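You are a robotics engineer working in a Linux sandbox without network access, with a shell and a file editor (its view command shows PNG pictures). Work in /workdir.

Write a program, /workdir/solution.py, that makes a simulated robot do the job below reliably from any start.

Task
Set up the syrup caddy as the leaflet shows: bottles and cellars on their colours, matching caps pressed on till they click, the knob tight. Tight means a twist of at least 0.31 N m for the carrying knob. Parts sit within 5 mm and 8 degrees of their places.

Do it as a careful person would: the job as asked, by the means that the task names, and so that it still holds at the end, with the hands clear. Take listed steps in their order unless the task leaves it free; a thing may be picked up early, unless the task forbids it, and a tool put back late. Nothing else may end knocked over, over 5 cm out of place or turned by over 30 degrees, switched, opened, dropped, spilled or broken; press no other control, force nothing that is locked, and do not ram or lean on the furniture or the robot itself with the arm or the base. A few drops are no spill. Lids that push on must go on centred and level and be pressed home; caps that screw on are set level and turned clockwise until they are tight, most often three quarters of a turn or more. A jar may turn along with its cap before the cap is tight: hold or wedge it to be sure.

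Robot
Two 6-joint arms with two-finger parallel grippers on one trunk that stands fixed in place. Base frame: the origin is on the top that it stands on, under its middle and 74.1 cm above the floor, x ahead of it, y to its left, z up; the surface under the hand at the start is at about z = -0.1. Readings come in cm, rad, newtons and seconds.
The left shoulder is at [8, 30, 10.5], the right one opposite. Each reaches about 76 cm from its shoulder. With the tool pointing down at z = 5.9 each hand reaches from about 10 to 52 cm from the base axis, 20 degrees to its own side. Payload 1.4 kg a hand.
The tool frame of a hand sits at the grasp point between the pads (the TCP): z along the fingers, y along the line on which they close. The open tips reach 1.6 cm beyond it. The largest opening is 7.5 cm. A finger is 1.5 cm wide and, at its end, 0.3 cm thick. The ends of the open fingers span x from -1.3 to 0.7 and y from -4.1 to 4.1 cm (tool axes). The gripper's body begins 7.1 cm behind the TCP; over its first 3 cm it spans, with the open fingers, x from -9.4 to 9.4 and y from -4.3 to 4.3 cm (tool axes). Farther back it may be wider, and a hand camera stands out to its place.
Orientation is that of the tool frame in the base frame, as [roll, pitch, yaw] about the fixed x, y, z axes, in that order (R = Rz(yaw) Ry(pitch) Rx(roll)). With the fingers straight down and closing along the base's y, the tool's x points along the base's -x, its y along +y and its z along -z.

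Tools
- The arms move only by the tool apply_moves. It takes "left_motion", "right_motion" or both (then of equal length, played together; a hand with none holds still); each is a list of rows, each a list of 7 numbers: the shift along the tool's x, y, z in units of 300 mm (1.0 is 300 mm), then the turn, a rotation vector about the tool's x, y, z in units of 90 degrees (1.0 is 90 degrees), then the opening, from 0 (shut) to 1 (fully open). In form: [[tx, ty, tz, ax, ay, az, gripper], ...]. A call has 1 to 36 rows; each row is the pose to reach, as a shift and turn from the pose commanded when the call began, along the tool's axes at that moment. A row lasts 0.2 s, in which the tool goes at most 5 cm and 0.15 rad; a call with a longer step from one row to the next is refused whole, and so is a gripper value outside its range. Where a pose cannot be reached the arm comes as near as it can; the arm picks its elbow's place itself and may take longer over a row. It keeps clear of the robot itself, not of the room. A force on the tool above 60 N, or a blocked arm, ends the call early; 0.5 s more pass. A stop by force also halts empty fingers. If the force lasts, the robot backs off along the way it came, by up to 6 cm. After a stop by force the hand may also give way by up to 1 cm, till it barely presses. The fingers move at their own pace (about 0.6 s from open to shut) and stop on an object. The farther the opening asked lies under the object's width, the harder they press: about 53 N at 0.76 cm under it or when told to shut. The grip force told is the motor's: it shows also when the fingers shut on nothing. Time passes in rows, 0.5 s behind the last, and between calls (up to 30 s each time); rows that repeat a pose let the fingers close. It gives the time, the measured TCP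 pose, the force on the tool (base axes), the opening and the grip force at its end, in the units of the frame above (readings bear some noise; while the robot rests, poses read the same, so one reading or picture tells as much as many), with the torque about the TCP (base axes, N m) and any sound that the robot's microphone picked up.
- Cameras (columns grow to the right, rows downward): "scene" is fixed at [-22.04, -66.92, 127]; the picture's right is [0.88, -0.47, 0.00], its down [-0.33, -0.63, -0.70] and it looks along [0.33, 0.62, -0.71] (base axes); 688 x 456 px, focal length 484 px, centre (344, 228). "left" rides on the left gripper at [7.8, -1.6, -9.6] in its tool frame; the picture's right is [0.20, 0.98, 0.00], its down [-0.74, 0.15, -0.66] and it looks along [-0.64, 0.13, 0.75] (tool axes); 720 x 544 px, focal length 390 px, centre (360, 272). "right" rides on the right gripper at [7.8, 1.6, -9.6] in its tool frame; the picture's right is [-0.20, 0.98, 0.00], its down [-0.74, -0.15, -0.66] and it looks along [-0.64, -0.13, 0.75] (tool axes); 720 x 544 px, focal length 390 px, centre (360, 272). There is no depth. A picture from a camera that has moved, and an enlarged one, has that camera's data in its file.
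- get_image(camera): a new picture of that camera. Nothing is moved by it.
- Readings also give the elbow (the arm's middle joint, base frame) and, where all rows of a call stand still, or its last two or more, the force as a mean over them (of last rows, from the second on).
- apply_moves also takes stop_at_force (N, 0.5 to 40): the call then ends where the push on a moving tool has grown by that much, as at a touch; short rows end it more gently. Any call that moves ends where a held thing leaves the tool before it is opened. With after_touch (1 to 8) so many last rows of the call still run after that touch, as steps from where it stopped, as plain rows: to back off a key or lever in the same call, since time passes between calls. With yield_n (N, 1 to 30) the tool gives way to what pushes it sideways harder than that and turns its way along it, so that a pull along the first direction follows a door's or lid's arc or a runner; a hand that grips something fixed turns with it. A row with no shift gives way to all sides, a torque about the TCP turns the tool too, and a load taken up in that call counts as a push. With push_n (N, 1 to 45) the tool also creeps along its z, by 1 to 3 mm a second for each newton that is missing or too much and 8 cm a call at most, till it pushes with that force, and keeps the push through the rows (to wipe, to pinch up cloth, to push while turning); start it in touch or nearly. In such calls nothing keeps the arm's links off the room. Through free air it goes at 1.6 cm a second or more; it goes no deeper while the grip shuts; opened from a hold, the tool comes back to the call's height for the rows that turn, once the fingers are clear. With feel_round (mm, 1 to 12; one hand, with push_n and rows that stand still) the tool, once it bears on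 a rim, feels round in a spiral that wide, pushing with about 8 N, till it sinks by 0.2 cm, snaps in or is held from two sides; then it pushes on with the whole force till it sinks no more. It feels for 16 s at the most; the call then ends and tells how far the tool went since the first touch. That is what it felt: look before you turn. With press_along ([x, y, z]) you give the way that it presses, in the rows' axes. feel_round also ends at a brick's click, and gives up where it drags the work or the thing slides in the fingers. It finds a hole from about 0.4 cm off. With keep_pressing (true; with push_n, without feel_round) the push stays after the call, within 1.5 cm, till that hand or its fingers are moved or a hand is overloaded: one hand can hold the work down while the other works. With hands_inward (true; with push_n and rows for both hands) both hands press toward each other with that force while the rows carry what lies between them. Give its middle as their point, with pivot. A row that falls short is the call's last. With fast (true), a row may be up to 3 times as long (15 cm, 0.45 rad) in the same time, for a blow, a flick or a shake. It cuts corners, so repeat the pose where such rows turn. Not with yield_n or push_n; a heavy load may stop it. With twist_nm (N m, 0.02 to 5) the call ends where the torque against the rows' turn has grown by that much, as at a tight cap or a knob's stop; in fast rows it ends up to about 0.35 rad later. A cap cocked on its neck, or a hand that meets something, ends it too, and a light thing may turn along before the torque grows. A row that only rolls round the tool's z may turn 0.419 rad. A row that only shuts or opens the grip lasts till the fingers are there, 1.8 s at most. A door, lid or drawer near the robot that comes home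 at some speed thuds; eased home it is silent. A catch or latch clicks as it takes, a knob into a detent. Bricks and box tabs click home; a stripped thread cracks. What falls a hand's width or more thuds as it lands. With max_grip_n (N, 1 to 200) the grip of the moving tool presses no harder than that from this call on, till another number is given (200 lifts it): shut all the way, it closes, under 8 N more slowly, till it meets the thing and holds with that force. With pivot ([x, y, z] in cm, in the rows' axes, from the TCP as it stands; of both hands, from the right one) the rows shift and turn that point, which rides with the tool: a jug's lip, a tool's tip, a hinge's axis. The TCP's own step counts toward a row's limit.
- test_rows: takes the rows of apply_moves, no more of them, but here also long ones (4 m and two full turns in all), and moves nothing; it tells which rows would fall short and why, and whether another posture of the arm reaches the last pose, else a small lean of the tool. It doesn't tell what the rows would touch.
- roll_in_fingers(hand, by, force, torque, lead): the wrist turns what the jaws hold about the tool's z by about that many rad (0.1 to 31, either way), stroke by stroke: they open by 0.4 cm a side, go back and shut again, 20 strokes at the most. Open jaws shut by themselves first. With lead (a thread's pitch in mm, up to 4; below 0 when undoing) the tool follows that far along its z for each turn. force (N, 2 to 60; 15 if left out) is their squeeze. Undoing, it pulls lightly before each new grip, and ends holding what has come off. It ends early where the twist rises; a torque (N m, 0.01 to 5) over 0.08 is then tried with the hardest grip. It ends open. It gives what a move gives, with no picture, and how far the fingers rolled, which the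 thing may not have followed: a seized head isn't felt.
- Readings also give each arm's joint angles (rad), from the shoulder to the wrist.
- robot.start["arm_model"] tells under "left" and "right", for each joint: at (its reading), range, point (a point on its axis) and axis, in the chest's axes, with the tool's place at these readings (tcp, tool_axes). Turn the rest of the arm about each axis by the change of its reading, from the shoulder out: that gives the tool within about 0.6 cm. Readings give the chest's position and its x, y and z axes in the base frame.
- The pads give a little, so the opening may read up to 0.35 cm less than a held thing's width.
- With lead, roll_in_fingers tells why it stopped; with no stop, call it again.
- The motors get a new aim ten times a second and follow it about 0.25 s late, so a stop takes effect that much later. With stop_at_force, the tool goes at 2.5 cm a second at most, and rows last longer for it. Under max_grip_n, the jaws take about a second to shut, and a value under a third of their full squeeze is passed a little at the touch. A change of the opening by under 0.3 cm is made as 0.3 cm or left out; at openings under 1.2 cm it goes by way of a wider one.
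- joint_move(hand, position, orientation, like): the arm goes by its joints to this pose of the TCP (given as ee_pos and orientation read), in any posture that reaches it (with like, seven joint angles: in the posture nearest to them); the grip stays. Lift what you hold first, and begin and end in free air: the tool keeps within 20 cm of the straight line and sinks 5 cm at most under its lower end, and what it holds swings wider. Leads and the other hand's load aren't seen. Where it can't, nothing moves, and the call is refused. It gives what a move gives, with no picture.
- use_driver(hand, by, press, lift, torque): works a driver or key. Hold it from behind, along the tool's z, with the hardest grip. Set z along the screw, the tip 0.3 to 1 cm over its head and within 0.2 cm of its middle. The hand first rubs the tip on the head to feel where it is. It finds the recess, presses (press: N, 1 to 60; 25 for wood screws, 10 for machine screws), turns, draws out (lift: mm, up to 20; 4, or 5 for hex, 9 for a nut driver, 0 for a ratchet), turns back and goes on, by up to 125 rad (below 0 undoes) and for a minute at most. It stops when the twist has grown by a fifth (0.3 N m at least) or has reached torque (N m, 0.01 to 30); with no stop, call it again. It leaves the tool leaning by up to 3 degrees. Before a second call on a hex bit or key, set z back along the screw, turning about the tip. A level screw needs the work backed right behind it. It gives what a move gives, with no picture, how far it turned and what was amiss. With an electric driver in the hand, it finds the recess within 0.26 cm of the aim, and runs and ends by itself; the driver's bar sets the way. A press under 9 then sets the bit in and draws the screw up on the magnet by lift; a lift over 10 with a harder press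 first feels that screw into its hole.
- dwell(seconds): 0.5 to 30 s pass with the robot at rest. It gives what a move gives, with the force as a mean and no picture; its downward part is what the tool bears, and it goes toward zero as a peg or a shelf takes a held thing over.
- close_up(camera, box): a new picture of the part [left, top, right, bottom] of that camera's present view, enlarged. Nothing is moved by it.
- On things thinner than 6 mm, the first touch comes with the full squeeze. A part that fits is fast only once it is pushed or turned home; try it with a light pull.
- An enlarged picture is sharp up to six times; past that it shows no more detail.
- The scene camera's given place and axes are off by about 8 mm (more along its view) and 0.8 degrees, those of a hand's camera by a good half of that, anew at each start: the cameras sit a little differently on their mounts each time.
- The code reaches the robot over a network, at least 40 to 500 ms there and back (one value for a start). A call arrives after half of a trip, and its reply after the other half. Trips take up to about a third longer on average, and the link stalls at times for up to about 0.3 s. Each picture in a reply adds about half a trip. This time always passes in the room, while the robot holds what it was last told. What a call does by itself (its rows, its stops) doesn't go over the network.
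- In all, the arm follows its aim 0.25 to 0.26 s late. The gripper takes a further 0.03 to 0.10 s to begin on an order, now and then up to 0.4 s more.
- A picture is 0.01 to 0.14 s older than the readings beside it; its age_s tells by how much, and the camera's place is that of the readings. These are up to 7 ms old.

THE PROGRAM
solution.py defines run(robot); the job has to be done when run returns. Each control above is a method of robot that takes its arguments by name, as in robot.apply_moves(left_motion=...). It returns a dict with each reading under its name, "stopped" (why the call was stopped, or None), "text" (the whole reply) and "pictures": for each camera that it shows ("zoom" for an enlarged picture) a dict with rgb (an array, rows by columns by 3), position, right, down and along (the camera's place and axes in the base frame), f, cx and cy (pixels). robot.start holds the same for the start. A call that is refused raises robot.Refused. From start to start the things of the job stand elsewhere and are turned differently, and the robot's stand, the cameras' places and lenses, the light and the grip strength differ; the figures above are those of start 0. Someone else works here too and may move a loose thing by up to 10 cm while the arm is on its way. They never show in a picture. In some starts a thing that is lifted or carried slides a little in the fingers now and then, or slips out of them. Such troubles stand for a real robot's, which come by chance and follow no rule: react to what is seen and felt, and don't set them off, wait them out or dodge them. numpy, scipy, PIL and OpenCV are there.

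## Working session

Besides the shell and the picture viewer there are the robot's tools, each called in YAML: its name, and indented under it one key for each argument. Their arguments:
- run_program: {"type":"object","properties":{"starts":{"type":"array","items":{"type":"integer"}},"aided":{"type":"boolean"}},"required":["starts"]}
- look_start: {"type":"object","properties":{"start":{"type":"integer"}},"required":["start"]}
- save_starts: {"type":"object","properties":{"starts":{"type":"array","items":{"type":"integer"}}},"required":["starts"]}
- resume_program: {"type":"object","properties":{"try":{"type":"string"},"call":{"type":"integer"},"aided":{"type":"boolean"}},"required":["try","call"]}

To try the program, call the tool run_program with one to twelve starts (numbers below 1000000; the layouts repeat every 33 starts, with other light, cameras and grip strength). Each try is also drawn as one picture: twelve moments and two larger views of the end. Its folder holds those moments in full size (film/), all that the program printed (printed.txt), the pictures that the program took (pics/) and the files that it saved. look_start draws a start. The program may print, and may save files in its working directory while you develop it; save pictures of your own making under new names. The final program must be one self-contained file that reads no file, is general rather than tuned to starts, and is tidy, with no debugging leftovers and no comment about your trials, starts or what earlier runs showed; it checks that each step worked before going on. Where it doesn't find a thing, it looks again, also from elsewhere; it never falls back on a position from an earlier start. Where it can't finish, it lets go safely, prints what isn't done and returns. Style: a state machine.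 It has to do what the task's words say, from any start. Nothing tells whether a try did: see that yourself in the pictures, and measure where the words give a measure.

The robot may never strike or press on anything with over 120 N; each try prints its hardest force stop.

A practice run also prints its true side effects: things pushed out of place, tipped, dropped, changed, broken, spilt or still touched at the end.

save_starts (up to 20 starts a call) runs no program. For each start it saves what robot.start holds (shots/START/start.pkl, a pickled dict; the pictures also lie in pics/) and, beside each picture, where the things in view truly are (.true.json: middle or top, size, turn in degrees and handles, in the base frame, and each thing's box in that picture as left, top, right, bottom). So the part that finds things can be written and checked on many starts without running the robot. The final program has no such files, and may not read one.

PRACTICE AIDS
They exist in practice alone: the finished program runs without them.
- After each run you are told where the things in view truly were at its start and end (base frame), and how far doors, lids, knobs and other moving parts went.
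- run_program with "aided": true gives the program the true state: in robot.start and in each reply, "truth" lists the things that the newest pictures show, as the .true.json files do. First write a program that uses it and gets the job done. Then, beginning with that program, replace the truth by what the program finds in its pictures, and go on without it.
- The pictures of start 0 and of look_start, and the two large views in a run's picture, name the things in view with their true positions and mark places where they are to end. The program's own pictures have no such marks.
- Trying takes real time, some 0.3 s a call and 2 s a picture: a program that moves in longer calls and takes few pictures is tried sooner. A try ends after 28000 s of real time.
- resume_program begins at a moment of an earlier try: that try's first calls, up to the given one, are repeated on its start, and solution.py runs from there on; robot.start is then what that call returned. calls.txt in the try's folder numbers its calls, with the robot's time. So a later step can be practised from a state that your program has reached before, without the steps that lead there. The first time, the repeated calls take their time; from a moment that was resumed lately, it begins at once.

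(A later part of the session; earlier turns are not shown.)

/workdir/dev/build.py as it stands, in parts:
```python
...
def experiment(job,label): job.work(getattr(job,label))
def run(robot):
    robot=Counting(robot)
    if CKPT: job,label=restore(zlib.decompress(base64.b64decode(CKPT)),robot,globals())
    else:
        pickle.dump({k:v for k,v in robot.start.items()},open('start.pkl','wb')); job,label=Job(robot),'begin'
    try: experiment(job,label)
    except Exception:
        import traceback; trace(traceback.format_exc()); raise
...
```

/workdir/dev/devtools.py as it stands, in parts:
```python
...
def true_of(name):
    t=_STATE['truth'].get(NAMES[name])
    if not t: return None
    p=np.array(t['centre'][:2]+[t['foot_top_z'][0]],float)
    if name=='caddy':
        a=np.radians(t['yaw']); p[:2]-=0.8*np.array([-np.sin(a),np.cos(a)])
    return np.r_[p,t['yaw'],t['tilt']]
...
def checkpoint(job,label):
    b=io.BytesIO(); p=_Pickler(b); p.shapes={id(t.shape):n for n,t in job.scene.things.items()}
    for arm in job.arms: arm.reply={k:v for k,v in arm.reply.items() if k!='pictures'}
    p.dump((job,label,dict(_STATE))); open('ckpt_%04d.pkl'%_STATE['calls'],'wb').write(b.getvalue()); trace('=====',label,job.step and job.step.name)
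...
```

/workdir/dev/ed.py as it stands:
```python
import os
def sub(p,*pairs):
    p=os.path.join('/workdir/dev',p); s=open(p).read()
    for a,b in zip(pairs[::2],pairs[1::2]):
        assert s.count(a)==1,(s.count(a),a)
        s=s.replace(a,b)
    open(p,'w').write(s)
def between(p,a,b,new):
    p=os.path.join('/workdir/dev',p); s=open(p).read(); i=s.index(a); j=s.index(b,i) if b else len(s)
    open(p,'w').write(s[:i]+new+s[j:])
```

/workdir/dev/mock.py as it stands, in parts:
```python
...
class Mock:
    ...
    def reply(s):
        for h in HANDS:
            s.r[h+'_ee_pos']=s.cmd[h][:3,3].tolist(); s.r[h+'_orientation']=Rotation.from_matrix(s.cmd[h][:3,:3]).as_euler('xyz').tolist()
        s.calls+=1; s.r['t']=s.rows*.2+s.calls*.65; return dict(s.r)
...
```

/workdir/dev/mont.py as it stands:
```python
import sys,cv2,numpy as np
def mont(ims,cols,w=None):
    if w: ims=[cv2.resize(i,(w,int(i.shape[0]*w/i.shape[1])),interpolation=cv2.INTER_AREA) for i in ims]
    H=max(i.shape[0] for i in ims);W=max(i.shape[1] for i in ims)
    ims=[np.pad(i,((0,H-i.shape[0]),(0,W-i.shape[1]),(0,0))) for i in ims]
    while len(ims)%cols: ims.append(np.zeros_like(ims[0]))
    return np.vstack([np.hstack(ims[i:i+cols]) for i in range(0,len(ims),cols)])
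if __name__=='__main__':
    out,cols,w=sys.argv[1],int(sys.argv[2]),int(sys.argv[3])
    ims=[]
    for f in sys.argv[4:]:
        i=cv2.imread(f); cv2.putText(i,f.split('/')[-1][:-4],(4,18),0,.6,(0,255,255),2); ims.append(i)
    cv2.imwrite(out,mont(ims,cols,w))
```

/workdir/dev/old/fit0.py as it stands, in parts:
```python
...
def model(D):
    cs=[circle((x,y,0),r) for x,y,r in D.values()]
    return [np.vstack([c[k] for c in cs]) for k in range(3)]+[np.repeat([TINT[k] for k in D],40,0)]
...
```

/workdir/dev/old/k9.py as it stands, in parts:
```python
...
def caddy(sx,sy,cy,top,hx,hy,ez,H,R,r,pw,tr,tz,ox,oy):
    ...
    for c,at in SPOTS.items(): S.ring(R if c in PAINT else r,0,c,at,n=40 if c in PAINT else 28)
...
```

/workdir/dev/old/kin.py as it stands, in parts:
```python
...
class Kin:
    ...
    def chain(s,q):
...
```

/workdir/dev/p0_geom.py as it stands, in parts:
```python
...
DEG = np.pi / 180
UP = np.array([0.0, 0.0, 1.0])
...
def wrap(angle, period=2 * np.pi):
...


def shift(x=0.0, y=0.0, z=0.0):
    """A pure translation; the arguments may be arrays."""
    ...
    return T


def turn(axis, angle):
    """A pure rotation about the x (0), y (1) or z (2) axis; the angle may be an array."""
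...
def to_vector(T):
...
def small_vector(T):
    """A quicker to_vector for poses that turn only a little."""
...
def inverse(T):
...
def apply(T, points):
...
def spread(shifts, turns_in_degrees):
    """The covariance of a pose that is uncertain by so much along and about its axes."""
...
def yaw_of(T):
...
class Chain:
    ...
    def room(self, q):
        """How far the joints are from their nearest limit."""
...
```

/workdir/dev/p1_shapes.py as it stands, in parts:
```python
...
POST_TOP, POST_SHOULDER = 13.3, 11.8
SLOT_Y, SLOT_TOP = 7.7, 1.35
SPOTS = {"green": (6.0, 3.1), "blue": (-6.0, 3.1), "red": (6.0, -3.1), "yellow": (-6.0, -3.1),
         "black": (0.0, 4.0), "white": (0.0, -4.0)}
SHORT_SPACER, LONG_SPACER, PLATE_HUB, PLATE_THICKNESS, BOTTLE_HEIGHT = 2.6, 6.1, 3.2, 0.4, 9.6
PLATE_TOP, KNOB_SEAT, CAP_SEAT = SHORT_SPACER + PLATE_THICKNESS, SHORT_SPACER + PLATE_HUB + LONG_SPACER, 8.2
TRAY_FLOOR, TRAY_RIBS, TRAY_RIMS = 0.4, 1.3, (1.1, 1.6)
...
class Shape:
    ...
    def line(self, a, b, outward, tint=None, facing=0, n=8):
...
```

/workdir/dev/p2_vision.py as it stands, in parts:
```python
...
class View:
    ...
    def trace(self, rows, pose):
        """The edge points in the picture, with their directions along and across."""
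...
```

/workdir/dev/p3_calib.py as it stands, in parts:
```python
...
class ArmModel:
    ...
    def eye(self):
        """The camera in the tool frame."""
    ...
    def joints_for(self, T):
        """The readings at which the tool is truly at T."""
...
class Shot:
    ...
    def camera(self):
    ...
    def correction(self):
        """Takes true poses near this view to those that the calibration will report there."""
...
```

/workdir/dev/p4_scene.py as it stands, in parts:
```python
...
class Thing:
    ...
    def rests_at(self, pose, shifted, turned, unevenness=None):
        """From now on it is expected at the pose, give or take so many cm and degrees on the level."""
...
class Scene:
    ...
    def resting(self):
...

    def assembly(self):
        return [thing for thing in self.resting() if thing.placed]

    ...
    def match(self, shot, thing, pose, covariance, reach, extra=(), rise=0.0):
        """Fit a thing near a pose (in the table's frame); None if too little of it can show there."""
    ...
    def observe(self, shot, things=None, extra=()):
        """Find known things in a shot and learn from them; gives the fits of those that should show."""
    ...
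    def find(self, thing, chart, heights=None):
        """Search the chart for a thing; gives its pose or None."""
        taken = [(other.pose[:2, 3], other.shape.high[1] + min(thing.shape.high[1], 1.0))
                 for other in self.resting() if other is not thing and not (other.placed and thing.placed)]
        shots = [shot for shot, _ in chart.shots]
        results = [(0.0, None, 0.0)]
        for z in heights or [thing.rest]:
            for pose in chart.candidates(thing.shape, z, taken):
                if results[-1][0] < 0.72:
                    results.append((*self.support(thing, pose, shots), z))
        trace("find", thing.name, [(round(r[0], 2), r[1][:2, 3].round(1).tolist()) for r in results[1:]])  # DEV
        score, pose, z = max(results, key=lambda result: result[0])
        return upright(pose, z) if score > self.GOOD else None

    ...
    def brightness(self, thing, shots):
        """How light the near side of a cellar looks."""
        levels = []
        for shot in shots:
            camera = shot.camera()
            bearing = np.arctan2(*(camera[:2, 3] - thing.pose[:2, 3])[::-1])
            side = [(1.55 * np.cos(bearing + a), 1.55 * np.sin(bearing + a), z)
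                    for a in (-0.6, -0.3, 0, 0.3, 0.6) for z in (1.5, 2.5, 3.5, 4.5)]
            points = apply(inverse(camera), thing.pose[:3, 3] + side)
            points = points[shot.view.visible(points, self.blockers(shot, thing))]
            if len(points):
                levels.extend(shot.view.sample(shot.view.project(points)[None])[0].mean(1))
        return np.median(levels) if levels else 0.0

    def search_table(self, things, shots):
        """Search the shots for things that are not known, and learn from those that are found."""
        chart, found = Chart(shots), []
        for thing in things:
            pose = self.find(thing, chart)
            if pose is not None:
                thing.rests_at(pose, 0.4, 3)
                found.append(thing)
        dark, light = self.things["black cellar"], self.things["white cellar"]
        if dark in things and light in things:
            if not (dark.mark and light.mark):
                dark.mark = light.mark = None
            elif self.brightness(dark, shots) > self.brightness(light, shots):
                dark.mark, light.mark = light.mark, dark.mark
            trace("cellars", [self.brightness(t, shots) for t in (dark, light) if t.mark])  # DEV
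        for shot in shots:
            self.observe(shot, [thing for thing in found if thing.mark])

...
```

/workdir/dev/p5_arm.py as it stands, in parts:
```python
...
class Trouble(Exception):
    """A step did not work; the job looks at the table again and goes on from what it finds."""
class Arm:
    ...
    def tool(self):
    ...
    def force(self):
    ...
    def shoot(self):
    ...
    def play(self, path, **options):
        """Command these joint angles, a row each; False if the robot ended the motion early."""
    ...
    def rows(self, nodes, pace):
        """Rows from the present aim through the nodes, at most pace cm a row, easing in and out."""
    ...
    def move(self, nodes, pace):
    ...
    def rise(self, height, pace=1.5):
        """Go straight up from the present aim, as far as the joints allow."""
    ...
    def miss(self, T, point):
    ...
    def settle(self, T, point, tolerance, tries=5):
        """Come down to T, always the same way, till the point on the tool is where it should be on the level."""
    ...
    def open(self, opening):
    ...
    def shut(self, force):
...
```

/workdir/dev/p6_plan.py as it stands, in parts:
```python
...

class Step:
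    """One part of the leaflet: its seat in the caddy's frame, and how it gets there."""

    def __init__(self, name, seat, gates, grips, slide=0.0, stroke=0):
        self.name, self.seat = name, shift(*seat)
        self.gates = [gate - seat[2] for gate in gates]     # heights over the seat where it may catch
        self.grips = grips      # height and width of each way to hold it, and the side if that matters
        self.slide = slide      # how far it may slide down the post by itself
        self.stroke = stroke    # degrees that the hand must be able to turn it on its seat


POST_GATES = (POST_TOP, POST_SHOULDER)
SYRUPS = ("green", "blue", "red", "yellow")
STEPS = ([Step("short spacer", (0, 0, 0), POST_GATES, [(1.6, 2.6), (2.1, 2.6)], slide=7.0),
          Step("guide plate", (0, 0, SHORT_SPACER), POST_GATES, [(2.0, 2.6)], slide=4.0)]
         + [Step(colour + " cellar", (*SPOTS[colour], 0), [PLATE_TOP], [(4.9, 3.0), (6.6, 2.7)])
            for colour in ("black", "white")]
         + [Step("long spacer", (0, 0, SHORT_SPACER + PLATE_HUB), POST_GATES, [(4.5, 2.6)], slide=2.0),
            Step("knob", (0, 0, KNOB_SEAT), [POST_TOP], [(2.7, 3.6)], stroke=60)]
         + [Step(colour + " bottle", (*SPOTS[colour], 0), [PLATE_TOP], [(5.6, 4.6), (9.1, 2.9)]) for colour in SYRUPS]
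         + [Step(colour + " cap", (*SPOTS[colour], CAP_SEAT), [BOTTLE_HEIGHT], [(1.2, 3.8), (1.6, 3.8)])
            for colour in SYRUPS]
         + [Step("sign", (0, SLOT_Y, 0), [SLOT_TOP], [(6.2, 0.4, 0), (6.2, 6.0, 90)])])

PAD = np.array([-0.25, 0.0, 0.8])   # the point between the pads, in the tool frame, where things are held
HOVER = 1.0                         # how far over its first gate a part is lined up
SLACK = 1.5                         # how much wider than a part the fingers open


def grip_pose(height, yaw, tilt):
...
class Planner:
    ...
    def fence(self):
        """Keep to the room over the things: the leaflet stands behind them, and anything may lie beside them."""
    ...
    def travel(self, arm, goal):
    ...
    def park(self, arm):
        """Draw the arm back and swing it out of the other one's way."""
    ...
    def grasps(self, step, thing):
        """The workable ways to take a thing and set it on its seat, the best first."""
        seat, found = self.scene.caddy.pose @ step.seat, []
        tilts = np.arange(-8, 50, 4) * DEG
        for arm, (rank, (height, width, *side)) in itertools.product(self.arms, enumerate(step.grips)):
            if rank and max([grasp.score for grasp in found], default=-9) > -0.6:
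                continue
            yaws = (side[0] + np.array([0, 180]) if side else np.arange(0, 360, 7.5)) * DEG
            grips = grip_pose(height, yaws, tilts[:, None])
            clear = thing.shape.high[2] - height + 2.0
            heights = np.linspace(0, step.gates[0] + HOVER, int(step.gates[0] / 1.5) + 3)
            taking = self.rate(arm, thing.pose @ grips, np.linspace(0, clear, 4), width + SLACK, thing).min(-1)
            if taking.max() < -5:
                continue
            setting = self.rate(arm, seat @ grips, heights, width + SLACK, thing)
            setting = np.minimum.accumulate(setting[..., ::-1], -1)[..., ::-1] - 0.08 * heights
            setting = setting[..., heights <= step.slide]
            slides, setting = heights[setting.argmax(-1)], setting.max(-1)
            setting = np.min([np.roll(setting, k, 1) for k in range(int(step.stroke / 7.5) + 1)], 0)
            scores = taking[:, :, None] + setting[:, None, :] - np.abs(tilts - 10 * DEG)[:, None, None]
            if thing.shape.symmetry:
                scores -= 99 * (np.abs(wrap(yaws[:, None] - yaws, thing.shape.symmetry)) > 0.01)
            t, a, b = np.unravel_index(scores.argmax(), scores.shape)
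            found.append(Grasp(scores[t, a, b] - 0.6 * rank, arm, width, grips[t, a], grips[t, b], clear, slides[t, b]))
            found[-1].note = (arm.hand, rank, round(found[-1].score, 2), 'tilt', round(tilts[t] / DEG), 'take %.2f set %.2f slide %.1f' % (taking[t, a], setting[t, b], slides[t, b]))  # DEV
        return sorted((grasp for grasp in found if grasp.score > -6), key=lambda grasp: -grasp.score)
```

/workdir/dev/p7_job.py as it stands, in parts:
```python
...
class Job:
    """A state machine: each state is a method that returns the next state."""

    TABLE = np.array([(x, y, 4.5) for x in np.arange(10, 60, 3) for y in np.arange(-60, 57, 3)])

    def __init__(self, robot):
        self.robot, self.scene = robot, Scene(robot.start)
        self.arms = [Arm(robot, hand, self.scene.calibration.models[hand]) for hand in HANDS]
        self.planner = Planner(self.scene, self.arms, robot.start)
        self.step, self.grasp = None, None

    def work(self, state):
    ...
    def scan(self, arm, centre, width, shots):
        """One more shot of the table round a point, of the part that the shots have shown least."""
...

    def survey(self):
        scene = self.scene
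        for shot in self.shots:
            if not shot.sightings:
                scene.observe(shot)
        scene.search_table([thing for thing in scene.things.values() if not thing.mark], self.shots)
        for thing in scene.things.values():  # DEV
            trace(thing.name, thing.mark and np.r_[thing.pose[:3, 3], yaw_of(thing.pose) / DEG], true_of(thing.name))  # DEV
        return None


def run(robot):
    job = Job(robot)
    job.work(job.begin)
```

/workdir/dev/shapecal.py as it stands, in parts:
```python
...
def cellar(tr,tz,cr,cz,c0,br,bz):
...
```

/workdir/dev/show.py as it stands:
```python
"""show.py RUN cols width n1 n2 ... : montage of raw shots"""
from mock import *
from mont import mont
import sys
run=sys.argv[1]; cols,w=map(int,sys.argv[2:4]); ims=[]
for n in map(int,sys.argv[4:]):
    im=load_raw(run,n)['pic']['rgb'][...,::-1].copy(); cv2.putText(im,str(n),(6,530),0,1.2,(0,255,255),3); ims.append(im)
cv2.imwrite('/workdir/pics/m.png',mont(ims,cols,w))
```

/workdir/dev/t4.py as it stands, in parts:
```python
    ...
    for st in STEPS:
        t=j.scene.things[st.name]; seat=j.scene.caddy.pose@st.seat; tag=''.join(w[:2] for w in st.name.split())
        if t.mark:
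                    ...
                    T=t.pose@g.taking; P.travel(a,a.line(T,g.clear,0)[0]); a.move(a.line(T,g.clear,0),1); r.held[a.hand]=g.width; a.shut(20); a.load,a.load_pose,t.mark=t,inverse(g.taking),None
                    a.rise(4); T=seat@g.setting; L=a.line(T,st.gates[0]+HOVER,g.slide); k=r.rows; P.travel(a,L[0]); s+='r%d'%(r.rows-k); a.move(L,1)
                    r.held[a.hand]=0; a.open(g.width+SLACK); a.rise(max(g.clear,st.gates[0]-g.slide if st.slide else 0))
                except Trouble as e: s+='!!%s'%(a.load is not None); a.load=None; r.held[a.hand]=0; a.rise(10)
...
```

```bash
cd /workdir/dev; python - <<'EOF'
from ed import *
between('p6_plan.py','class Step:','PAD = ','''class Step:
    """One part of the leaflet: its seat in the frame of the part that takes it, and how it gets there."""

    def __init__(self, name, mate, seat, gates, play, grips, slide=0.0, stroke=0):
        self.name, self.mate, self.seat = name, mate, shift(*seat)
        # The heights over the seat at which it meets its mate, and at which it has only so much play.
        self.mouth, self.gate, self.play = gates[0] - seat[2], gates[-1] - seat[2], play
        self.grips = grips      # height and width of each way to hold it, and the side if that matters
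        self.slide = slide      # how far it may slide down the post by itself
        self.stroke = stroke    # degrees that the hand must be able to turn it on its seat


POST = (POST_TOP, POST_SHOULDER)
SYRUPS = ("green", "blue", "red", "yellow")
STEPS = [
    Step("short spacer", "caddy", (0, 0, 0), POST, 0.06, [(1.6, 2.6), (2.1, 2.6)], slide=7.0),
    Step("guide plate", "caddy", (0, 0, SHORT_SPACER), POST, 0.04, [(2.0, 2.6)], slide=4.0),
    *[Step(colour + " cellar", "guide plate", (*SPOTS[colour], -SHORT_SPACER), [PLATE_THICKNESS], 0.12,
           [(4.9, 3.0), (6.6, 2.7)]) for colour in ("black", "white")],
    Step("long spacer", "caddy", (0, 0, SHORT_SPACER + PLATE_HUB), POST, 0.06, [(4.5, 2.6)], slide=2.0),
    Step("knob", "caddy", (0, 0, KNOB_SEAT), [POST_TOP], 0.06, [(2.7, 3.6)], stroke=60),
    *[Step(colour + " bottle", "guide plate", (*SPOTS[colour], -SHORT_SPACER), [PLATE_THICKNESS], 0.1,
           [(6.0, 4.6), (9.1, 2.9)]) for colour in SYRUPS],
    *[Step(colour + " cap", colour + " bottle", (0, 0, CAP_SEAT), [BOTTLE_HEIGHT], 0.08, [(1.2, 3.8), (1.6, 3.8)])
      for colour in SYRUPS],
    Step("sign", "caddy", (0, SLOT_Y, 0), [SLOT_TOP], 0.08, [(6.2, 0.4, 0), (6.2, 6.0, 90)]),
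]

''')
sub('p6_plan.py','self.scene.caddy.pose @ step.seat','self.scene.things[step.mate].pose @ step.seat',
'step.gates[0] + HOVER, int(step.gates[0] / 1.5)','step.mouth + HOVER, int(step.mouth / 1.5)')
sub('p1_shapes.py','PLATE_TOP, KNOB_SEAT, CAP_SEAT = SHORT_SPACER + PLATE_THICKNESS, ','KNOB_SEAT, CAP_SEAT = ')
sub('t4.py','j.scene.caddy.pose@st.seat','j.scene.things[st.mate].pose@st.seat','st.gates[0]+HOVER','st.mouth+HOVER','st.gates[0]-g','st.mouth-g')
between('p4_scene.py','        if dark in things and light in things:','        for shot in shots:\n            self.observe(shot, [thing for thing in found','''        if (dark in found or light in found) and all(cellar.mark and not cellar.placed for cellar in (dark, light)):
            if self.brightness(dark, shots) > self.brightness(light, shots):
                dark.mark, light.mark = light.mark, dark.mark
            trace("cellars", [self.brightness(t, shots) for t in (dark, light) if t.mark])  # DEV
''')
sub('p4_scene.py','[thing for thing in found if thing.mark]','found','if levels else 0.0','if levels else np.nan',
'(round(r[0], 2), r','(round(float(r[0]), 2), r')
between('p7_job.py','    def survey(self):','def run(robot)','''    def survey(self):
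        """Search the shots for every part that is not known; look again, and farther afield, for the rest."""
        scene = self.scene
        for shot in self.shots:
            if not shot.sightings:
                scene.observe(shot)
        for width in (9, 12, 16, 22, None):
            scene.search_table(scene.missing(), self.shots)
            if not scene.missing() or width is None:
                break
            for rim in {thing.rim for thing in scene.missing()}:
                company = [thing for thing in scene.resting() if thing.rim == rim] or [scene.caddy]
                centre = np.mean([thing.pose[:2, 3] for thing in company], 0)
                arm = self.take_turn(min(self.arms, key=lambda arm: np.linalg.norm(arm.chain.foot[:2] - centre)))
                for _ in range(3):
                    self.shots.append(self.scan(arm, centre, width, self.shots))
        for thing in scene.things.values():  # DEV
            trace(thing.name, thing.mark and np.r_[thing.pose[:3, 3], yaw_of(thing.pose) / DEG], true_of(thing.name))  # DEV
        self.planner.fence()
        return self.next_step

    def take_turn(self, arm):
        """Give the room to this arm."""
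        for other in self.arms:
            if other is not arm:
                self.planner.park(other)
        return arm

    # ----- moving a part to its seat

    @property
    def thing(self):
        return self.scene.things[self.step.name]

    @property
    def arm(self):
        return self.grasp.arm

    def seat(self):
        return self.scene.things[self.step.mate].pose @ self.step.seat

    def next_step(self):
        self.step = next((step for step in STEPS if not self.scene.things[step.name].placed), None)
        return self.pick if self.step else None

    def pick(self):
        """Look at the part from above, take it and lift it."""
        thing, grasps = self.thing, self.planner.grasps(self.step, self.thing)
        if not grasps:
            raise Trouble("no hand can take the %s to its place" % thing.name)
        grasp = self.grasp = grasps[0]
        trace("grasp", grasp.note)  # DEV
        arm = self.take_turn(grasp.arm)
        arm.opening = grasp.width + SLACK
        T = thing.pose @ grasp.taking
        heights = np.linspace(max(grasp.clear, 13 - T[2, 3]), grasp.clear, 8)
        postures = arm.model.joints_for(shift(z=heights) @ T)
        k = np.argmax(np.r_[arm.model.room(postures[:-1]) > 0.03, True])
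        self.planner.travel(arm, postures[k])
        shot = arm.shoot()
        fit = self.scene.observe(shot).get(thing)
        trace("hover", heights[k], fit and (fit.seen, fit.quality), small_vector(shot.slip))  # DEV
        if fit and fit.quality < 0.45:
            thing.mark = None
            raise Trouble("the %s is not where it was" % thing.name)
        pose = shot.correction() @ thing.pose
        T = pose @ grasp.taking
        arm.move(arm.line(T, heights[k], 0), 1.5)
        arm.settle(T, PAD, 0.2, 2)
        arm.shut(self.GRIP)
        trace("gripped", arm.width(), grasp.width, arm.reply[arm.hand + "_grasp_force"], arm.miss(T, PAD))  # DEV
        thing.mark = None
        if not -0.45 < arm.width() - grasp.width < 0.25:
            raise Trouble("the fingers did not get the %s" % thing.name)
        arm.load, arm.load_pose = thing, inverse(arm.tool()) @ pose
        arm.rise(11, 2.0)
        return self.line_up

    def aim_at_seat(self):
        """Look at the part in the fingers and at its seat; gives the tool's pose with the part seated."""
        arm, thing = self.arm, self.thing
        shot = arm.shoot()
        fit = self.scene.match(shot, thing, shot.camera() @ inverse(arm.model.eye()) @ arm.load_pose,
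                               spread((0.1, 0.1, 0.1), (0.7, 0.7, 1.5)), 0.4)
        trace("in hand", fit and (fit.seen, fit.quality), fit and to_vector(inverse(arm.load_pose) @ arm.model.eye() @ fit.pose) / np.r_[1, 1, 1, DEG, DEG, DEG])  # DEV
        if not fit or fit.quality < 0.45:
            raise Trouble("the %s does not sit in the fingers as it should" % thing.name)
        fits = self.scene.observe(shot, self.scene.assembly(), [(thing.shape, fit.pose, 0.1)])
        trace("seat view", [(t.name, f.seen, round(float(f.quality), 2)) for t, f in fits.items()], apply(shot.correction(), arm.tool()[:3, 3]) - arm.tool()[:3, 3])  # DEV
        arm.load_pose = arm.model.eye() @ fit.pose
        return (shot.correction() @ self.seat() @ self.grasp.setting @ inverse(self.grasp.taking)
                @ inverse(arm.load_pose))

    def line_up(self):
        arm, hover = self.arm, shift(z=self.step.mouth + HOVER)
        self.planner.travel(arm, arm.model.joints_for(hover @ self.seat() @ self.grasp.setting))
        self.target = self.aim_at_seat()
        arm.settle(hover @ self.target, arm.load_pose[:3, 3], 0.1, 2)
        self.target = self.aim_at_seat()
        return self.insert

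    def insert(self):
        arm, step, foot = self.arm, self.step, self.arm.load_pose[:3, 3]
        for k in range(25):
            offset = 0.8 * step.play * np.sqrt(k) * np.array([np.cos(2.4 * k), np.sin(2.4 * k)])
            T = shift(*offset) @ self.target
            arm.settle(shift(z=step.gate + 0.35) @ T, foot, step.play / 2, 3)
            before = arm.miss(self.target, foot)  # DEV
            lag = arm.lag()
            arm.move(arm.line(T, step.gate + 0.35, step.gate - 0.6) + lag, 0.25)
            trace("peck", k, offset, before - UP * step.gate, arm.miss(self.target, foot) - UP * step.gate, arm.force())  # DEV
            if arm.miss(T, foot)[2] < step.gate - 0.3:
                break
        else:
            raise Trouble("the %s does not go in" % step.name)
        arm.move(arm.line(T, step.gate - 0.6, self.grasp.slide) + lag, 0.8)
        trace("down", self.grasp.slide, arm.miss(T, foot), arm.force())  # DEV
        return self.release

    def release(self):
        arm, thing = self.arm, self.thing
        arm.open(self.grasp.width + SLACK)
        arm.rise(max(self.grasp.clear, POST_TOP + 4.5 - arm.tool()[2, 3] if self.step.slide else 0))
        thing.rests_at(self.seat(), 0.1, 1.5, (0.1, 0.7))
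        thing.placed = True
        shot = arm.shoot()
        fits = self.scene.observe(shot, self.scene.assembly())
        trace("released", [(t.name, f.seen, round(float(f.quality), 2)) for t, f in fits.items()], true_of(thing.name), true_of("caddy"))  # DEV
        return self.next_step


''')
sub('p7_job.py','    TABLE = np','    GRIP = 30.0     # N\n    TABLE = np')
sub('p4_scene.py','    def assembly(self):','''    def missing(self):
        return [thing for thing in self.things.values() if not thing.mark]

    def assembly(self):''')
EOF
python build.py dev stop=knob
```

```text
1692 lines
```

run_program:
  starts: [12]
  aided: true

```text
start 12: the program ran to its end; ended at 335 s after 153 calls; force stops 0; side effects: none; picture: runs/013_start12/film.png
truly, at the start (base frame, cm): syrup caddy base middle [30.6, 4.5, 7.2], turned -90.0 degrees; maple syrup bottle middle [48.2, 21.4, 5.1], turned -92.0 degrees; cherry syrup bottle middle [48.7, 35.4, 5.1], turned -92.0 degrees; blueberry syrup bottle middle [48.5, 28.4, 5.1], turned -92.0 degrees; apple syrup bottle middle [28.0, 24.8, 5.1], turned -137.0 degrees; small salt cellar middle [31.0, 31.1, 4.0], turned -76.0 degrees; small pepper cellar middle [28.5, 37.7, 4.0], turned 67.0 degrees; guide plate middle [44.6, -20.5, 2.8], turned -92.0 degrees; short spacer middle [28.9, -14.1, 1.6], turned -176.0 degrees; long spacer middle [26.6, -18.3, 3.4], turned -17.0 degrees; hotcake sign middle [27.2, -24.5, 4.1], turned -92.0 degrees; yellow pour cap middle [36.7, 35.8, 2.0], turned -92.0 degrees; red pour cap middle [34.9, 22.6, 2.0], turned 39.0 degrees; blue pour cap middle [36.5, 28.8, 2.0], turned -92.0 degrees; green pour cap middle [42.3, 24.6, 2.0], turned -92.0 degrees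; carrying knob middle [33.1, -26.7, 2.3], turned -92.0 degrees
truly, at the end (base frame, cm): syrup caddy base middle [30.6, 4.5, 7.2], turned -90.0 degrees; cherry syrup bottle middle [48.7, 35.4, 5.1], turned -92.0 degrees; blueberry syrup bottle middle [48.5, 28.4, 5.1], turned -92.0 degrees; apple syrup bottle middle [28.0, 24.8, 5.1], turned -137.0 degrees; small salt cellar middle [25.8, 4.6, 4.8], turned 101.0 degrees; small pepper cellar middle [33.7, 4.5, 4.8], turned 52.0 degrees; guide plate middle [29.8, 4.5, 5.3], turned -90.0 degrees; long spacer middle [29.9, 4.5, 10.0], turned -40.0 degrees; hotcake sign middle [27.2, -24.5, 4.1], turned -92.0 degrees; yellow pour cap middle [36.7, 35.8, 2.0], turned -92.0 degrees; red pour cap middle [34.9, 22.6, 2.0], turned 39.0 degrees; blue pour cap middle [36.5, 28.8, 2.0], turned -92.0 degrees; green pour cap middle [42.3, 24.6, 2.0], turned -92.0 degrees; carrying knob middle [33.1, -26.7, 2.3], turned -92.0 degrees; teal t-shirt middle [29.0, -45.2, 2.1], its own corners (two of the hem, then the upper outer ends) [[26.8, -40.1, 0.2], [29.6, -45.6, 0.1], [22.7, -48.3, 0.0], [40.6, -41.2, 0.1]], the middle of its top edge [32.3, -49.9, 0.1], 22% lying open; brown drying tray middle [37.8, -20.3, 0.7], turned -92.0 degrees
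```

```bash
cd /workdir/runs/013_start12; sed -n '/next_step/,$p' trace.txt | cut -c1-220
```

```text
[55|143|37] ===== next_step None
[55|143|37] ===== pick short spacer
[55|143|41] grasp ('right', 1, np.float64(-1.91), 'tilt', 16, 'take -0.50 set -0.70 slide 5.7')
[58|178|41] shot 21 right
[58|178|41] hover 9.82 (96, np.float64(0.75)) [-0.01  0.01 -0.02  0.   -0.    0.  ]
[59|180|41]    settle [0.02 0.02 0.39] [-0.11  0.54  0.42 -0.57 -0.31 -0.41]
[60|182|41]    settle [-0.06 -0.05 -0.13] [-0.08  0.36  0.31 -0.52 -0.33 -0.37]
[61|184|41] gripped 2.50 2.60 30.50 [-0.09 -0.05 -0.21]
[62|186|41] ===== line_up short spacer
[64|188|41] shot 22 right
[64|188|41] in hand (75, np.float64(0.76)) [-0.13 -0.01  0.04 -0.08  0.56 -0.  ]
[64|188|41] seat view [('caddy', 168, 0.85)] [-0.04  0.03 -0.02]
[64|188|41]    settle [-0.04 -0.08  0.32] [ 0.02  0.52 -0.81  0.38  0.13 -0.02]
[65|190|41]    settle [-0.11  0.13 -0.37] [-0.26 -0.4  -0.15 -0.07 -0.26 -0.41]
[67|192|41] shot 23 right
[67|192|42] in hand (76, np.float64(0.7894736842105263)) [-0.01 -0.02  0.01  0.08  0.12  0.  ]
[67|192|42] seat view [('caddy', 167, 0.86)] [ 0.02 -0.   -0.01]
[67|192|42] ===== insert short spacer
[67|192|42]    settle [-0.17  0.11  2.27] [-0.25 -0.27 -0.1  -0.01 -0.1  -0.43]
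[68|194|42]    settle [-0.02 -0.03  0.04] [-0.25 -0.61  0.57 -0.6  -0.3  -0.34]
[69|195|42]    settle [ 0.06  0.02 -0.03] [-0.07 -0.29 -0.02 -0.01 -0.09 -0.18]
[71|199|42] peck 0 [0. 0.] [ 0.01 -0.03  0.63] [ 0.02 -0.08 -0.93] [ 1.  0. -1.]
[72|201|42] down 5.72 [-0.03 -0.07  5.3 ] [ 1.2  1.2 -0.9]
[72|201|42] ===== release short spacer
[75|204|42] shot 24 right
[75|204|42] released [('caddy', 168, 0.83), ('short spacer', 56, 0.7)] [ 29.7   4.5   1.1 178.    0. ] [ 29.8   4.5  -0.1 -90.    0. ]
[75|204|42] ===== next_step short spacer
[75|204|42] ===== pick guide plate
[75|204|43] grasp ('right', 0, np.float64(-0.68), 'tilt', 16, 'take -0.01 set -0.57 slide 2.6')
[77|209|43] shot 25 right
[77|209|43] hover 9.02 (197, np.float64(0.9644670050761421)) [-0.   -0.03  0.04 -0.    0.   -0.  ]
[78|211|43]    settle [0.11 0.05 0.28] [ 0.06  0.09  0.51 -0.37  0.35  0.15]
[79|213|43]    settle [-0.11 -0.2   0.05] [ 0.09  0.15  0.58 -0.81 -0.06 -0.08]
[81|216|43] gripped 2.48 2.60 30.80 [ 0.08  0.28 -0.07]
[82|218|43] ===== line_up guide plate
[84|222|43] shot 26 right
[84|222|44] in hand (207, np.float64(0.8260869565217391)) [0.27 0.03 0.01 0.1  0.01 0.06]
[84|222|44] seat view [('caddy', 50, 1.0)] [-0.01 -0.02  0.03]
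[84|222|44]    settle [-0.03 -0.19  0.17] [ 0.33  0.3  -0.2  -0.03  0.45  0.28]
[85|224|44]    settle [ 0.01  0.06 -0.49] [ 0.03 -0.4  -0.21 -0.1  -0.14 -0.24]
[87|225|44] shot 27 right
[87|225|44] in hand (207, np.float64(0.8357487922705314)) [ 0.    0.01  0.    0.02  0.01 -0.02]
[87|225|44] seat view [('caddy', 47, 1.0)] [ 0.02 -0.02  0.03]
[87|225|44] ===== insert guide plate
[87|225|44]    settle [-0.19  0.16  2.04] [-0.22 -0.88  0.38 -0.45 -0.27 -0.3 ]
[88|227|44]    settle [-0.17  0.02  0.12] [-0.28 -0.24 -0.33  0.01 -0.1  -0.04]
[89|229|44]    settle [ 0.03 -0.03  0.26] [-0.08  0.12 -0.35  0.03  0.02 -0.09]
[91|232|44] peck 0 [0. 0.] [ 0.09 -0.03  0.31] [ 0.01 -0.02 -0.67] [0.7 1.3 0.5]
[92|235|44] down 2.60 [-0.08  0.01  2.54] [0.1 1.3 0.2]
[92|235|44] ===== release guide plate
[95|238|44] shot 28 right
[95|238|44] released [('caddy', 74, 0.85), ('guide plate', 139, 0.85)] [ 29.8   4.5   3.7 -90.    0. ] [ 29.8   4.5  -0.1 -90.    0. ]
[95|238|44] ===== next_step guide plate
[95|238|44] ===== pick black cellar
[95|238|45] grasp ('left', 0, np.float64(-0.45), 'tilt', 8, 'take -0.01 set -0.41 slide 0.0')
[98|246|45] shot 29 left
[98|246|46] hover 6.94 (140, np.float64(0.9910714285714285)) [ 0.01  0.01 -0.   -0.    0.   -0.  ]
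[99|248|46]    settle [0.01 0.17 0.34] [-0.41  0.27  0.55 -0.59 -0.23 -0.28]
[100|249|46]    settle [-0.09  0.05 -0.07] [-0.5   0.39  0.27 -0.42 -0.24 -0.31]
[101|251|46] gripped 2.90 3.00 30.50 [-0.2  -0.06 -0.2 ]
[102|253|46] ===== line_up black cellar
[104|257|46] shot 30 left
[104|257|46] in hand (52, np.float64(0.8173076923076923)) [ 0.08 -0.01  0.09  0.05  0.16  0.  ]
[104|257|46] seat view [('caddy', 79, 0.89), ('guide plate', 150, 0.87)] [-0.04  0.02 -0.01]
[104|257|46]    settle [0.24 0.24 0.14] [-0.16  0.03 -0.48 -0.15 -0.06 -0.19]
[105|258|46]    settle [ 0.27 -0.08  0.  ] [-0.37 -0.32  0.03 -0.07 -0.3  -0.34]
[107|260|46] shot 31 left
[107|260|46] in hand (51, np.float64(0.8333333333333333)) [ 0.01 -0.02  0.01 -0.01 -0.11 -0.  ]
[107|260|46] seat view [('caddy', 77, 0.91), ('guide plate', 154, 0.9)] [-0.02  0.02 -0.  ]
[107|260|46] ===== insert black cellar
[107|260|46]    settle [-0.02 -0.06  0.78] [-0.17 -0.35  0.38 -0.37 -0.14 -0.17]
[108|262|46]    settle [-0.1   0.   -0.27] [ 0.   -0.3  -0.31  0.17 -0.02 -0.17]
[109|264|46]    settle [0.07 0.1  0.34] [-0.09 -0.05  0.12 -0.34  0.04 -0.05]
[111|267|46] peck 0 [0. 0.] [0.03 0.04 0.46] [ 0.06  0.03 -0.42] [ 0.3 -0.3 -0.1]
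[112|268|46] down 0.00 [-0.03 -0.04  0.21] [-0.8 -0.4 -0.9]
[112|268|46] ===== release black cellar
[115|271|46] shot 32 left
[115|271|46] released [('caddy', 80, 0.93), ('guide plate', 152, 0.91), ('black cellar', 35, 0.68)] [33.7  4.5  1.1 52.   0. ] [ 29.8   4.5  -0.1 -90.    0. ]
[115|271|46] ===== next_step black cellar
[115|271|46] ===== pick white cellar
[115|271|48] grasp ('left', 0, np.float64(-0.54), 'tilt', 4, 'take -0.02 set -0.42 slide 0.0')
[117|276|48] shot 33 left
[117|276|48] hover 6.91 (141, np.float64(0.9219858156028368)) [-0.02 -0.02 -0.01  0.   -0.    0.  ]
[118|278|48]    settle [-0.02 -0.01  0.3 ] [ 0.1   0.43  0.29 -0.47  0.19  0.02]
[119|279|48]    settle [ 0.01  0.17 -0.03] [-0.36  0.24  0.4  -0.51 -0.17 -0.51]
[120|281|48] gripped 2.90 3.00 31.70 [-0.07  0.14 -0.16]
[121|283|48] ===== line_up white cellar
[124|291|49] shot 34 left
[124|291|49] in hand (85, np.float64(1.088235294117647)) [ 0.09  0.1   0.08 -0.42 -0.45  0.  ]
[124|291|49] seat view [('caddy', 79, 0.82), ('guide plate', 139, 0.91), ('black cellar', 59, 1.02)] [-0.03 -0.04  0.01]
[124|291|49]    settle [-0.16  0.38  0.52] [-0.09  0.66 -0.13 -0.42  0.06  0.4 ]
[125|293|49]    settle [-0.   -0.11 -0.26] [-0.13  0.28 -0.25 -0.08 -0.23  0.07]
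[127|294|49] shot 35 left
[127|294|49] in hand (83, np.float64(1.0090361445783131)) [ 0.01  0.    0.01  0.07 -0.11  0.03]
[127|294|49] seat view [('caddy', 78, 0.77), ('guide plate', 144, 0.92), ('black cellar', 56, 1.07)] [-0.01 -0.02  0.01]
[127|294|49] ===== insert white cellar
[127|294|49]    settle [-0.07 -0.11  0.6 ] [-0.01 -0.15  0.16 -0.39 -0.24 -0.23]
[128|296|49]    settle [0.07 0.01 0.04] [-0.15 -0.44  0.64 -0.73 -0.39 -0.06]
[129|298|49]    settle [-0.04  0.09 -0.14] [-0.08 -0.12 -0.05 -0.25 -0.31 -0.06]
[131|300|49] peck 0 [0. 0.] [ 0.06 -0.06  0.51] [-0.01  0.08 -0.64] [-0.3 -0.4 -0.5]
[132|302|49] down 0.00 [-0.15 -0.03  0.06] [ 0.  -0.2  1. ]
[132|302|49] ===== release white cellar
[135|304|49] shot 36 left
[135|304|49] released [('caddy', 76, 0.8), ('guide plate', 143, 0.9), ('black cellar', 58, 1.01), ('white cellar', 87, 0.95)] [ 25.8   4.6   1.1 101.    0. ] [ 29.8   4.5  -0.1 -90.    0. ]
[135|304|49] ===== next_step white cellar
[135|304|49] ===== pick long spacer
[135|304|50] grasp ('left', 0, np.float64(-0.4), 'tilt', 24, 'take -0.00 set -0.15 slide 0.0')
[137|310|50] shot 37 left
[137|310|50] hover 7.47 (115, np.float64(0.6695652173913044)) [ 0.03  0.04  0.01 -0.    0.   -0.  ]
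[138|312|50]    settle [-0.06  0.12 -0.2 ] [-0.02 -0.27  0.18 -0.41 -0.21 -0.21]
[139|314|50] gripped 2.50 2.60 26.50 [-0.1   0.19 -0.16]
[140|316|50] ===== line_up long spacer
[142|319|51] shot 38 left
[142|319|51] in hand (84, np.float64(0.8214285714285714)) [-0.12  0.08  0.06  0.6   0.52  0.  ]
[142|319|51] seat view [('caddy', 78, 0.76), ('guide plate', 88, 0.89), ('black cellar', 116, 0.87), ('white cellar', 73, 0.84)] [ 0.04  0.02 -0.02]
[142|319|51]    settle [-0.05 -0.12 -0.03] [-0.01 -0.33 -0.19  0.11  0.15  0.03]
[143|321|51]    settle [-0.06  0.11  0.13] [-0.11 -0.15 -0.11 -0.22 -0.09 -0.41]
[145|323|51] shot 39 left
[145|323|51] in hand (83, np.float64(0.8313253012048193)) [-0.    0.01 -0.    0.12  0.07  0.03]
[145|323|51] seat view [('caddy', 79, 0.82), ('guide plate', 84, 0.87), ('black cellar', 116, 0.83), ('white cellar', 67, 0.76)] [-0.   -0.   -0.03]
[145|323|51] ===== insert long spacer
[145|323|51]    settle [0.08 0.11 2.42] [-0.37 -0.05  0.34 -0.61 -0.45 -0.42]
[146|325|51]    settle [ 0.04  0.11 -0.28] [-0.26 -0.09 -0.17 -0.29 -0.12 -0.43]
[147|326|51]    settle [-0.06 -0.11  0.13] [-0.06 -0.2   0.25 -0.55 -0.19 -0.34]
[149|330|51] peck 0 [0. 0.] [0.09 0.09 0.42] [ 0.04 -0.02 -0.7 ] [ 0.1 -0.5 -0.8]
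[150|332|51] down 0.00 [ 0.03 -0.04  0.07] [ 0.4 -0.8  2.2]
[150|332|51] ===== release long spacer
[153|334|51] shot 40 left
[153|334|51] released [('caddy', 50, 0.78), ('guide plate', 60, 0.9), ('long spacer', 79, 0.82), ('black cellar', 119, 0.93), ('white cellar', 116, 0.82)] [ 29.9   4.5   6.9 -40.    0. ] [ 29.8   4.5  -0.1 -90.    0. ]
[153|334|51] ===== next_step long spacer
[153|334|51] ===== pick knob
```

```bash
cd /workdir/dev; tail -n1 /tmp/o/a.txt /tmp/o/b.txt; python show.py 13 4 400 21 23 24 25 27 28 31 32 35 39 40 37
```

```text
==> /tmp/o/a.txt <==
9 55s/13s shsp:R'20/1.9s6r14 gupl:R20/0.7s3r18 blce:L8/0.4r12 whce:L4/0.5r31 losp:R20/0.5r13 kn:R20/0.3r15 grbo:L8/0.2r19 blbo:L0/0.6r25 rebo:L4/0.5!!True yebo:L32/0.5r15 grca:L8/0.5r15 blca:L'0/1.4r11 reca:L8/0.6r20 yeca:L12/0.6r13 si:R12/0.5r18

==> /tmp/o/b.txt <==
19 62s/14s shsp:R16/1.0s6r11 gupl:R20/0.7s3r20 blce:R'20/0.9r19 whce:L4/0.4r16 losp:L28/0.5r14 kn:R20/0.5r18 grbo:L12/0.5!!True blbo:L'24/1.3r18 rebo:L32/0.5!!True yebo:L-8/0.8r10 grca:L16/0.8r22 blca:L24/1.1r13 reca:L12/0.7r13 yeca:L16/0.9r14 si:R8/0.4r17
```

View /workdir/pics/m.png

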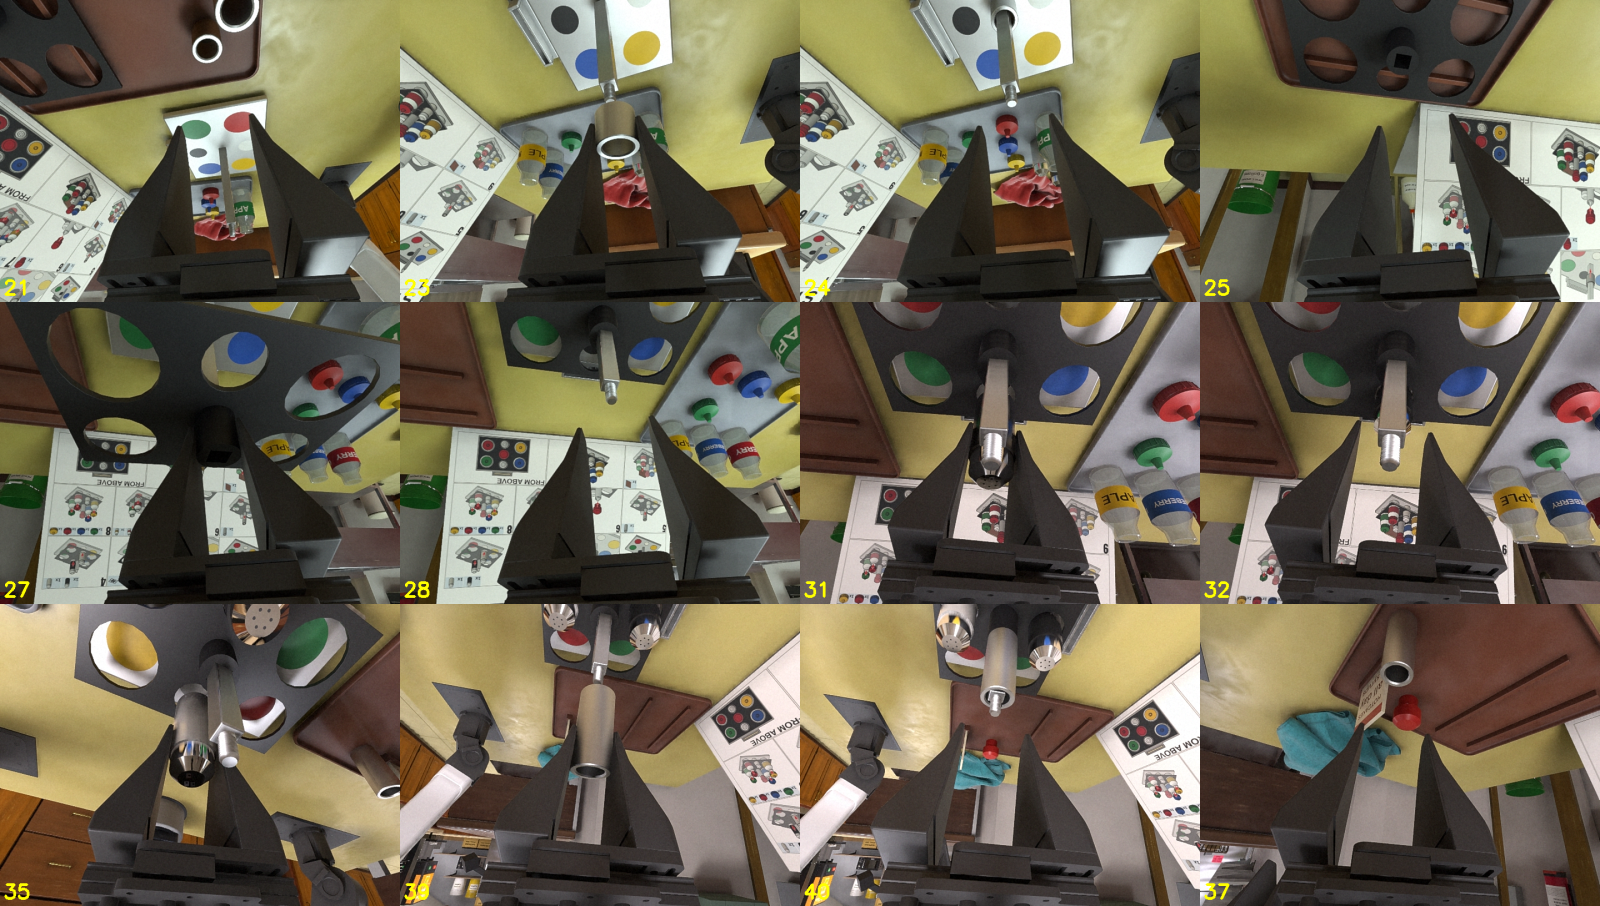

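```bash
cd /workdir/dev; cat > x1.py <<'EOF'

def experiment(job,label):
    job.pick(); job.line_up(); checkpoint(job,'insert')
    arm,step=job.arm,job.step; foot=arm.load_pose[:3,3]; T=job.target; lp=arm.load_pose
    def show(tag):
        K=arm.tool()@lp
        trace(tag,'foot',arm.miss(T,foot),'yaw',wrap(yaw_of(K)-yaw_of(T@lp))/DEG,'lean',K[:2,2]/DEG,'F',arm.force(),'M',arm.reply[arm.hand+'_ft_torque'],'lag',arm.lag()/DEG,'w',arm.width())
    arm.settle(shift(z=step.gate+.35)@T,foot,.04,3); lag=arm.lag(); h=step.gate+.35
    while h>-.8:
        arm.move(arm.line(T,h,h-.3)+lag,.2); h-=.3; show('down %.2f'%h)
        if arm.miss(T,foot)[2]-h>.6: break
    arm.shoot(); trace(true_of('knob'),true_of('caddy'))
    A=shift(*apply(T,foot))
    arm.shut(200); show('grip')
    def arc(a,b,z): return arm.model.joints_for(shift(z=z)@A@turn(2,np.linspace(a,b,9)*DEG)@inverse(A)@T)
    for k in range(12):
        z=arm.miss(T,foot)[2]
        ok=arm.play(arm.rows(arc(0,-60,z-.5),2.5),twist_nm=.5); show('stroke %d %s'%(k,ok))
        arm.shoot(); trace(true_of('knob'),true_of('caddy'))
        if not ok: break
        z=arm.miss(T,foot)[2]; arm.move(arc(-60,-60,z),1)
        arm.open(5.2); arm.move(arc(-60,0,z),4); arm.shut(200); show('regrip')
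        checkpoint(job,'insert')
EOF
python build.py dev resume 13 153 x1.py
```

```text
try 013_start12 call 153
1716 lines
```

resume_program:
  try: "013_start12"
  call: 153
  aided: true

```text
start 12: the program ran to its end; ended at 497 s after 95 calls; force stops 0; side effects: sc knob is still touched; picture: runs/014_start12/film.png
truly, at the start (base frame, cm): syrup caddy base middle [30.6, 4.5, 7.2], turned -90.0 degrees; maple syrup bottle middle [48.2, 21.4, 5.1], turned -92.0 degrees; cherry syrup bottle middle [48.7, 35.4, 5.1], turned -92.0 degrees; blueberry syrup bottle middle [48.5, 28.4, 5.1], turned -92.0 degrees; apple syrup bottle middle [28.0, 24.8, 5.1], turned -137.0 degrees; small salt cellar middle [31.0, 31.1, 4.0], turned -76.0 degrees; small pepper cellar middle [28.5, 37.7, 4.0], turned 67.0 degrees; guide plate middle [44.6, -20.5, 2.8], turned -92.0 degrees; short spacer middle [28.9, -14.1, 1.6], turned -176.0 degrees; long spacer middle [26.6, -18.3, 3.4], turned -17.0 degrees; hotcake sign middle [27.2, -24.5, 4.1], turned -92.0 degrees; yellow pour cap middle [36.7, 35.8, 2.0], turned -92.0 degrees; red pour cap middle [34.9, 22.6, 2.0], turned 39.0 degrees; blue pour cap middle [36.5, 28.8, 2.0], turned -92.0 degrees; green pour cap middle [42.3, 24.6, 2.0], turned -92.0 degrees; carrying knob middle [33.1, -26.7, 2.3], turned -92.0 degrees
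truly, at the end (base frame, cm): syrup caddy base middle [30.6, 4.5, 7.2], turned -90.0 degrees; maple syrup bottle middle [48.2, 21.4, 5.1], turned -92.0 degrees; cherry syrup bottle middle [48.7, 35.4, 5.1], turned -92.0 degrees; blueberry syrup bottle middle [48.5, 28.4, 5.1], turned -92.0 degrees; apple syrup bottle middle [28.0, 24.8, 5.1], turned -137.0 degrees; small salt cellar middle [25.8, 4.6, 4.8], turned 101.0 degrees; small pepper cellar middle [33.6, 4.5, 4.8], turned 51.0 degrees; guide plate middle [29.8, 4.5, 5.3], turned -90.0 degrees; long spacer middle [29.9, 4.5, 10.0], turned -40.0 degrees; hotcake sign middle [27.2, -24.5, 4.1], turned -92.0 degrees; yellow pour cap middle [36.7, 35.8, 2.0], turned -92.0 degrees; red pour cap middle [34.9, 22.6, 2.0], turned 39.0 degrees; blue pour cap middle [36.5, 28.8, 2.0], turned -92.0 degrees; green pour cap middle [42.3, 24.6, 2.0], turned -92.0 degrees; carrying knob middle [29.8, 4.5, 15.5], turned 36.0 degrees; red napkin middle [35.0, 55.9, 1.3], its own corners [[31.4, 58.8, 0.0], [27.2, 50.3, 1.2], [32.6, 41.6, 0.1], [46.8, 63.2, 0.0]], 37% lying open
```

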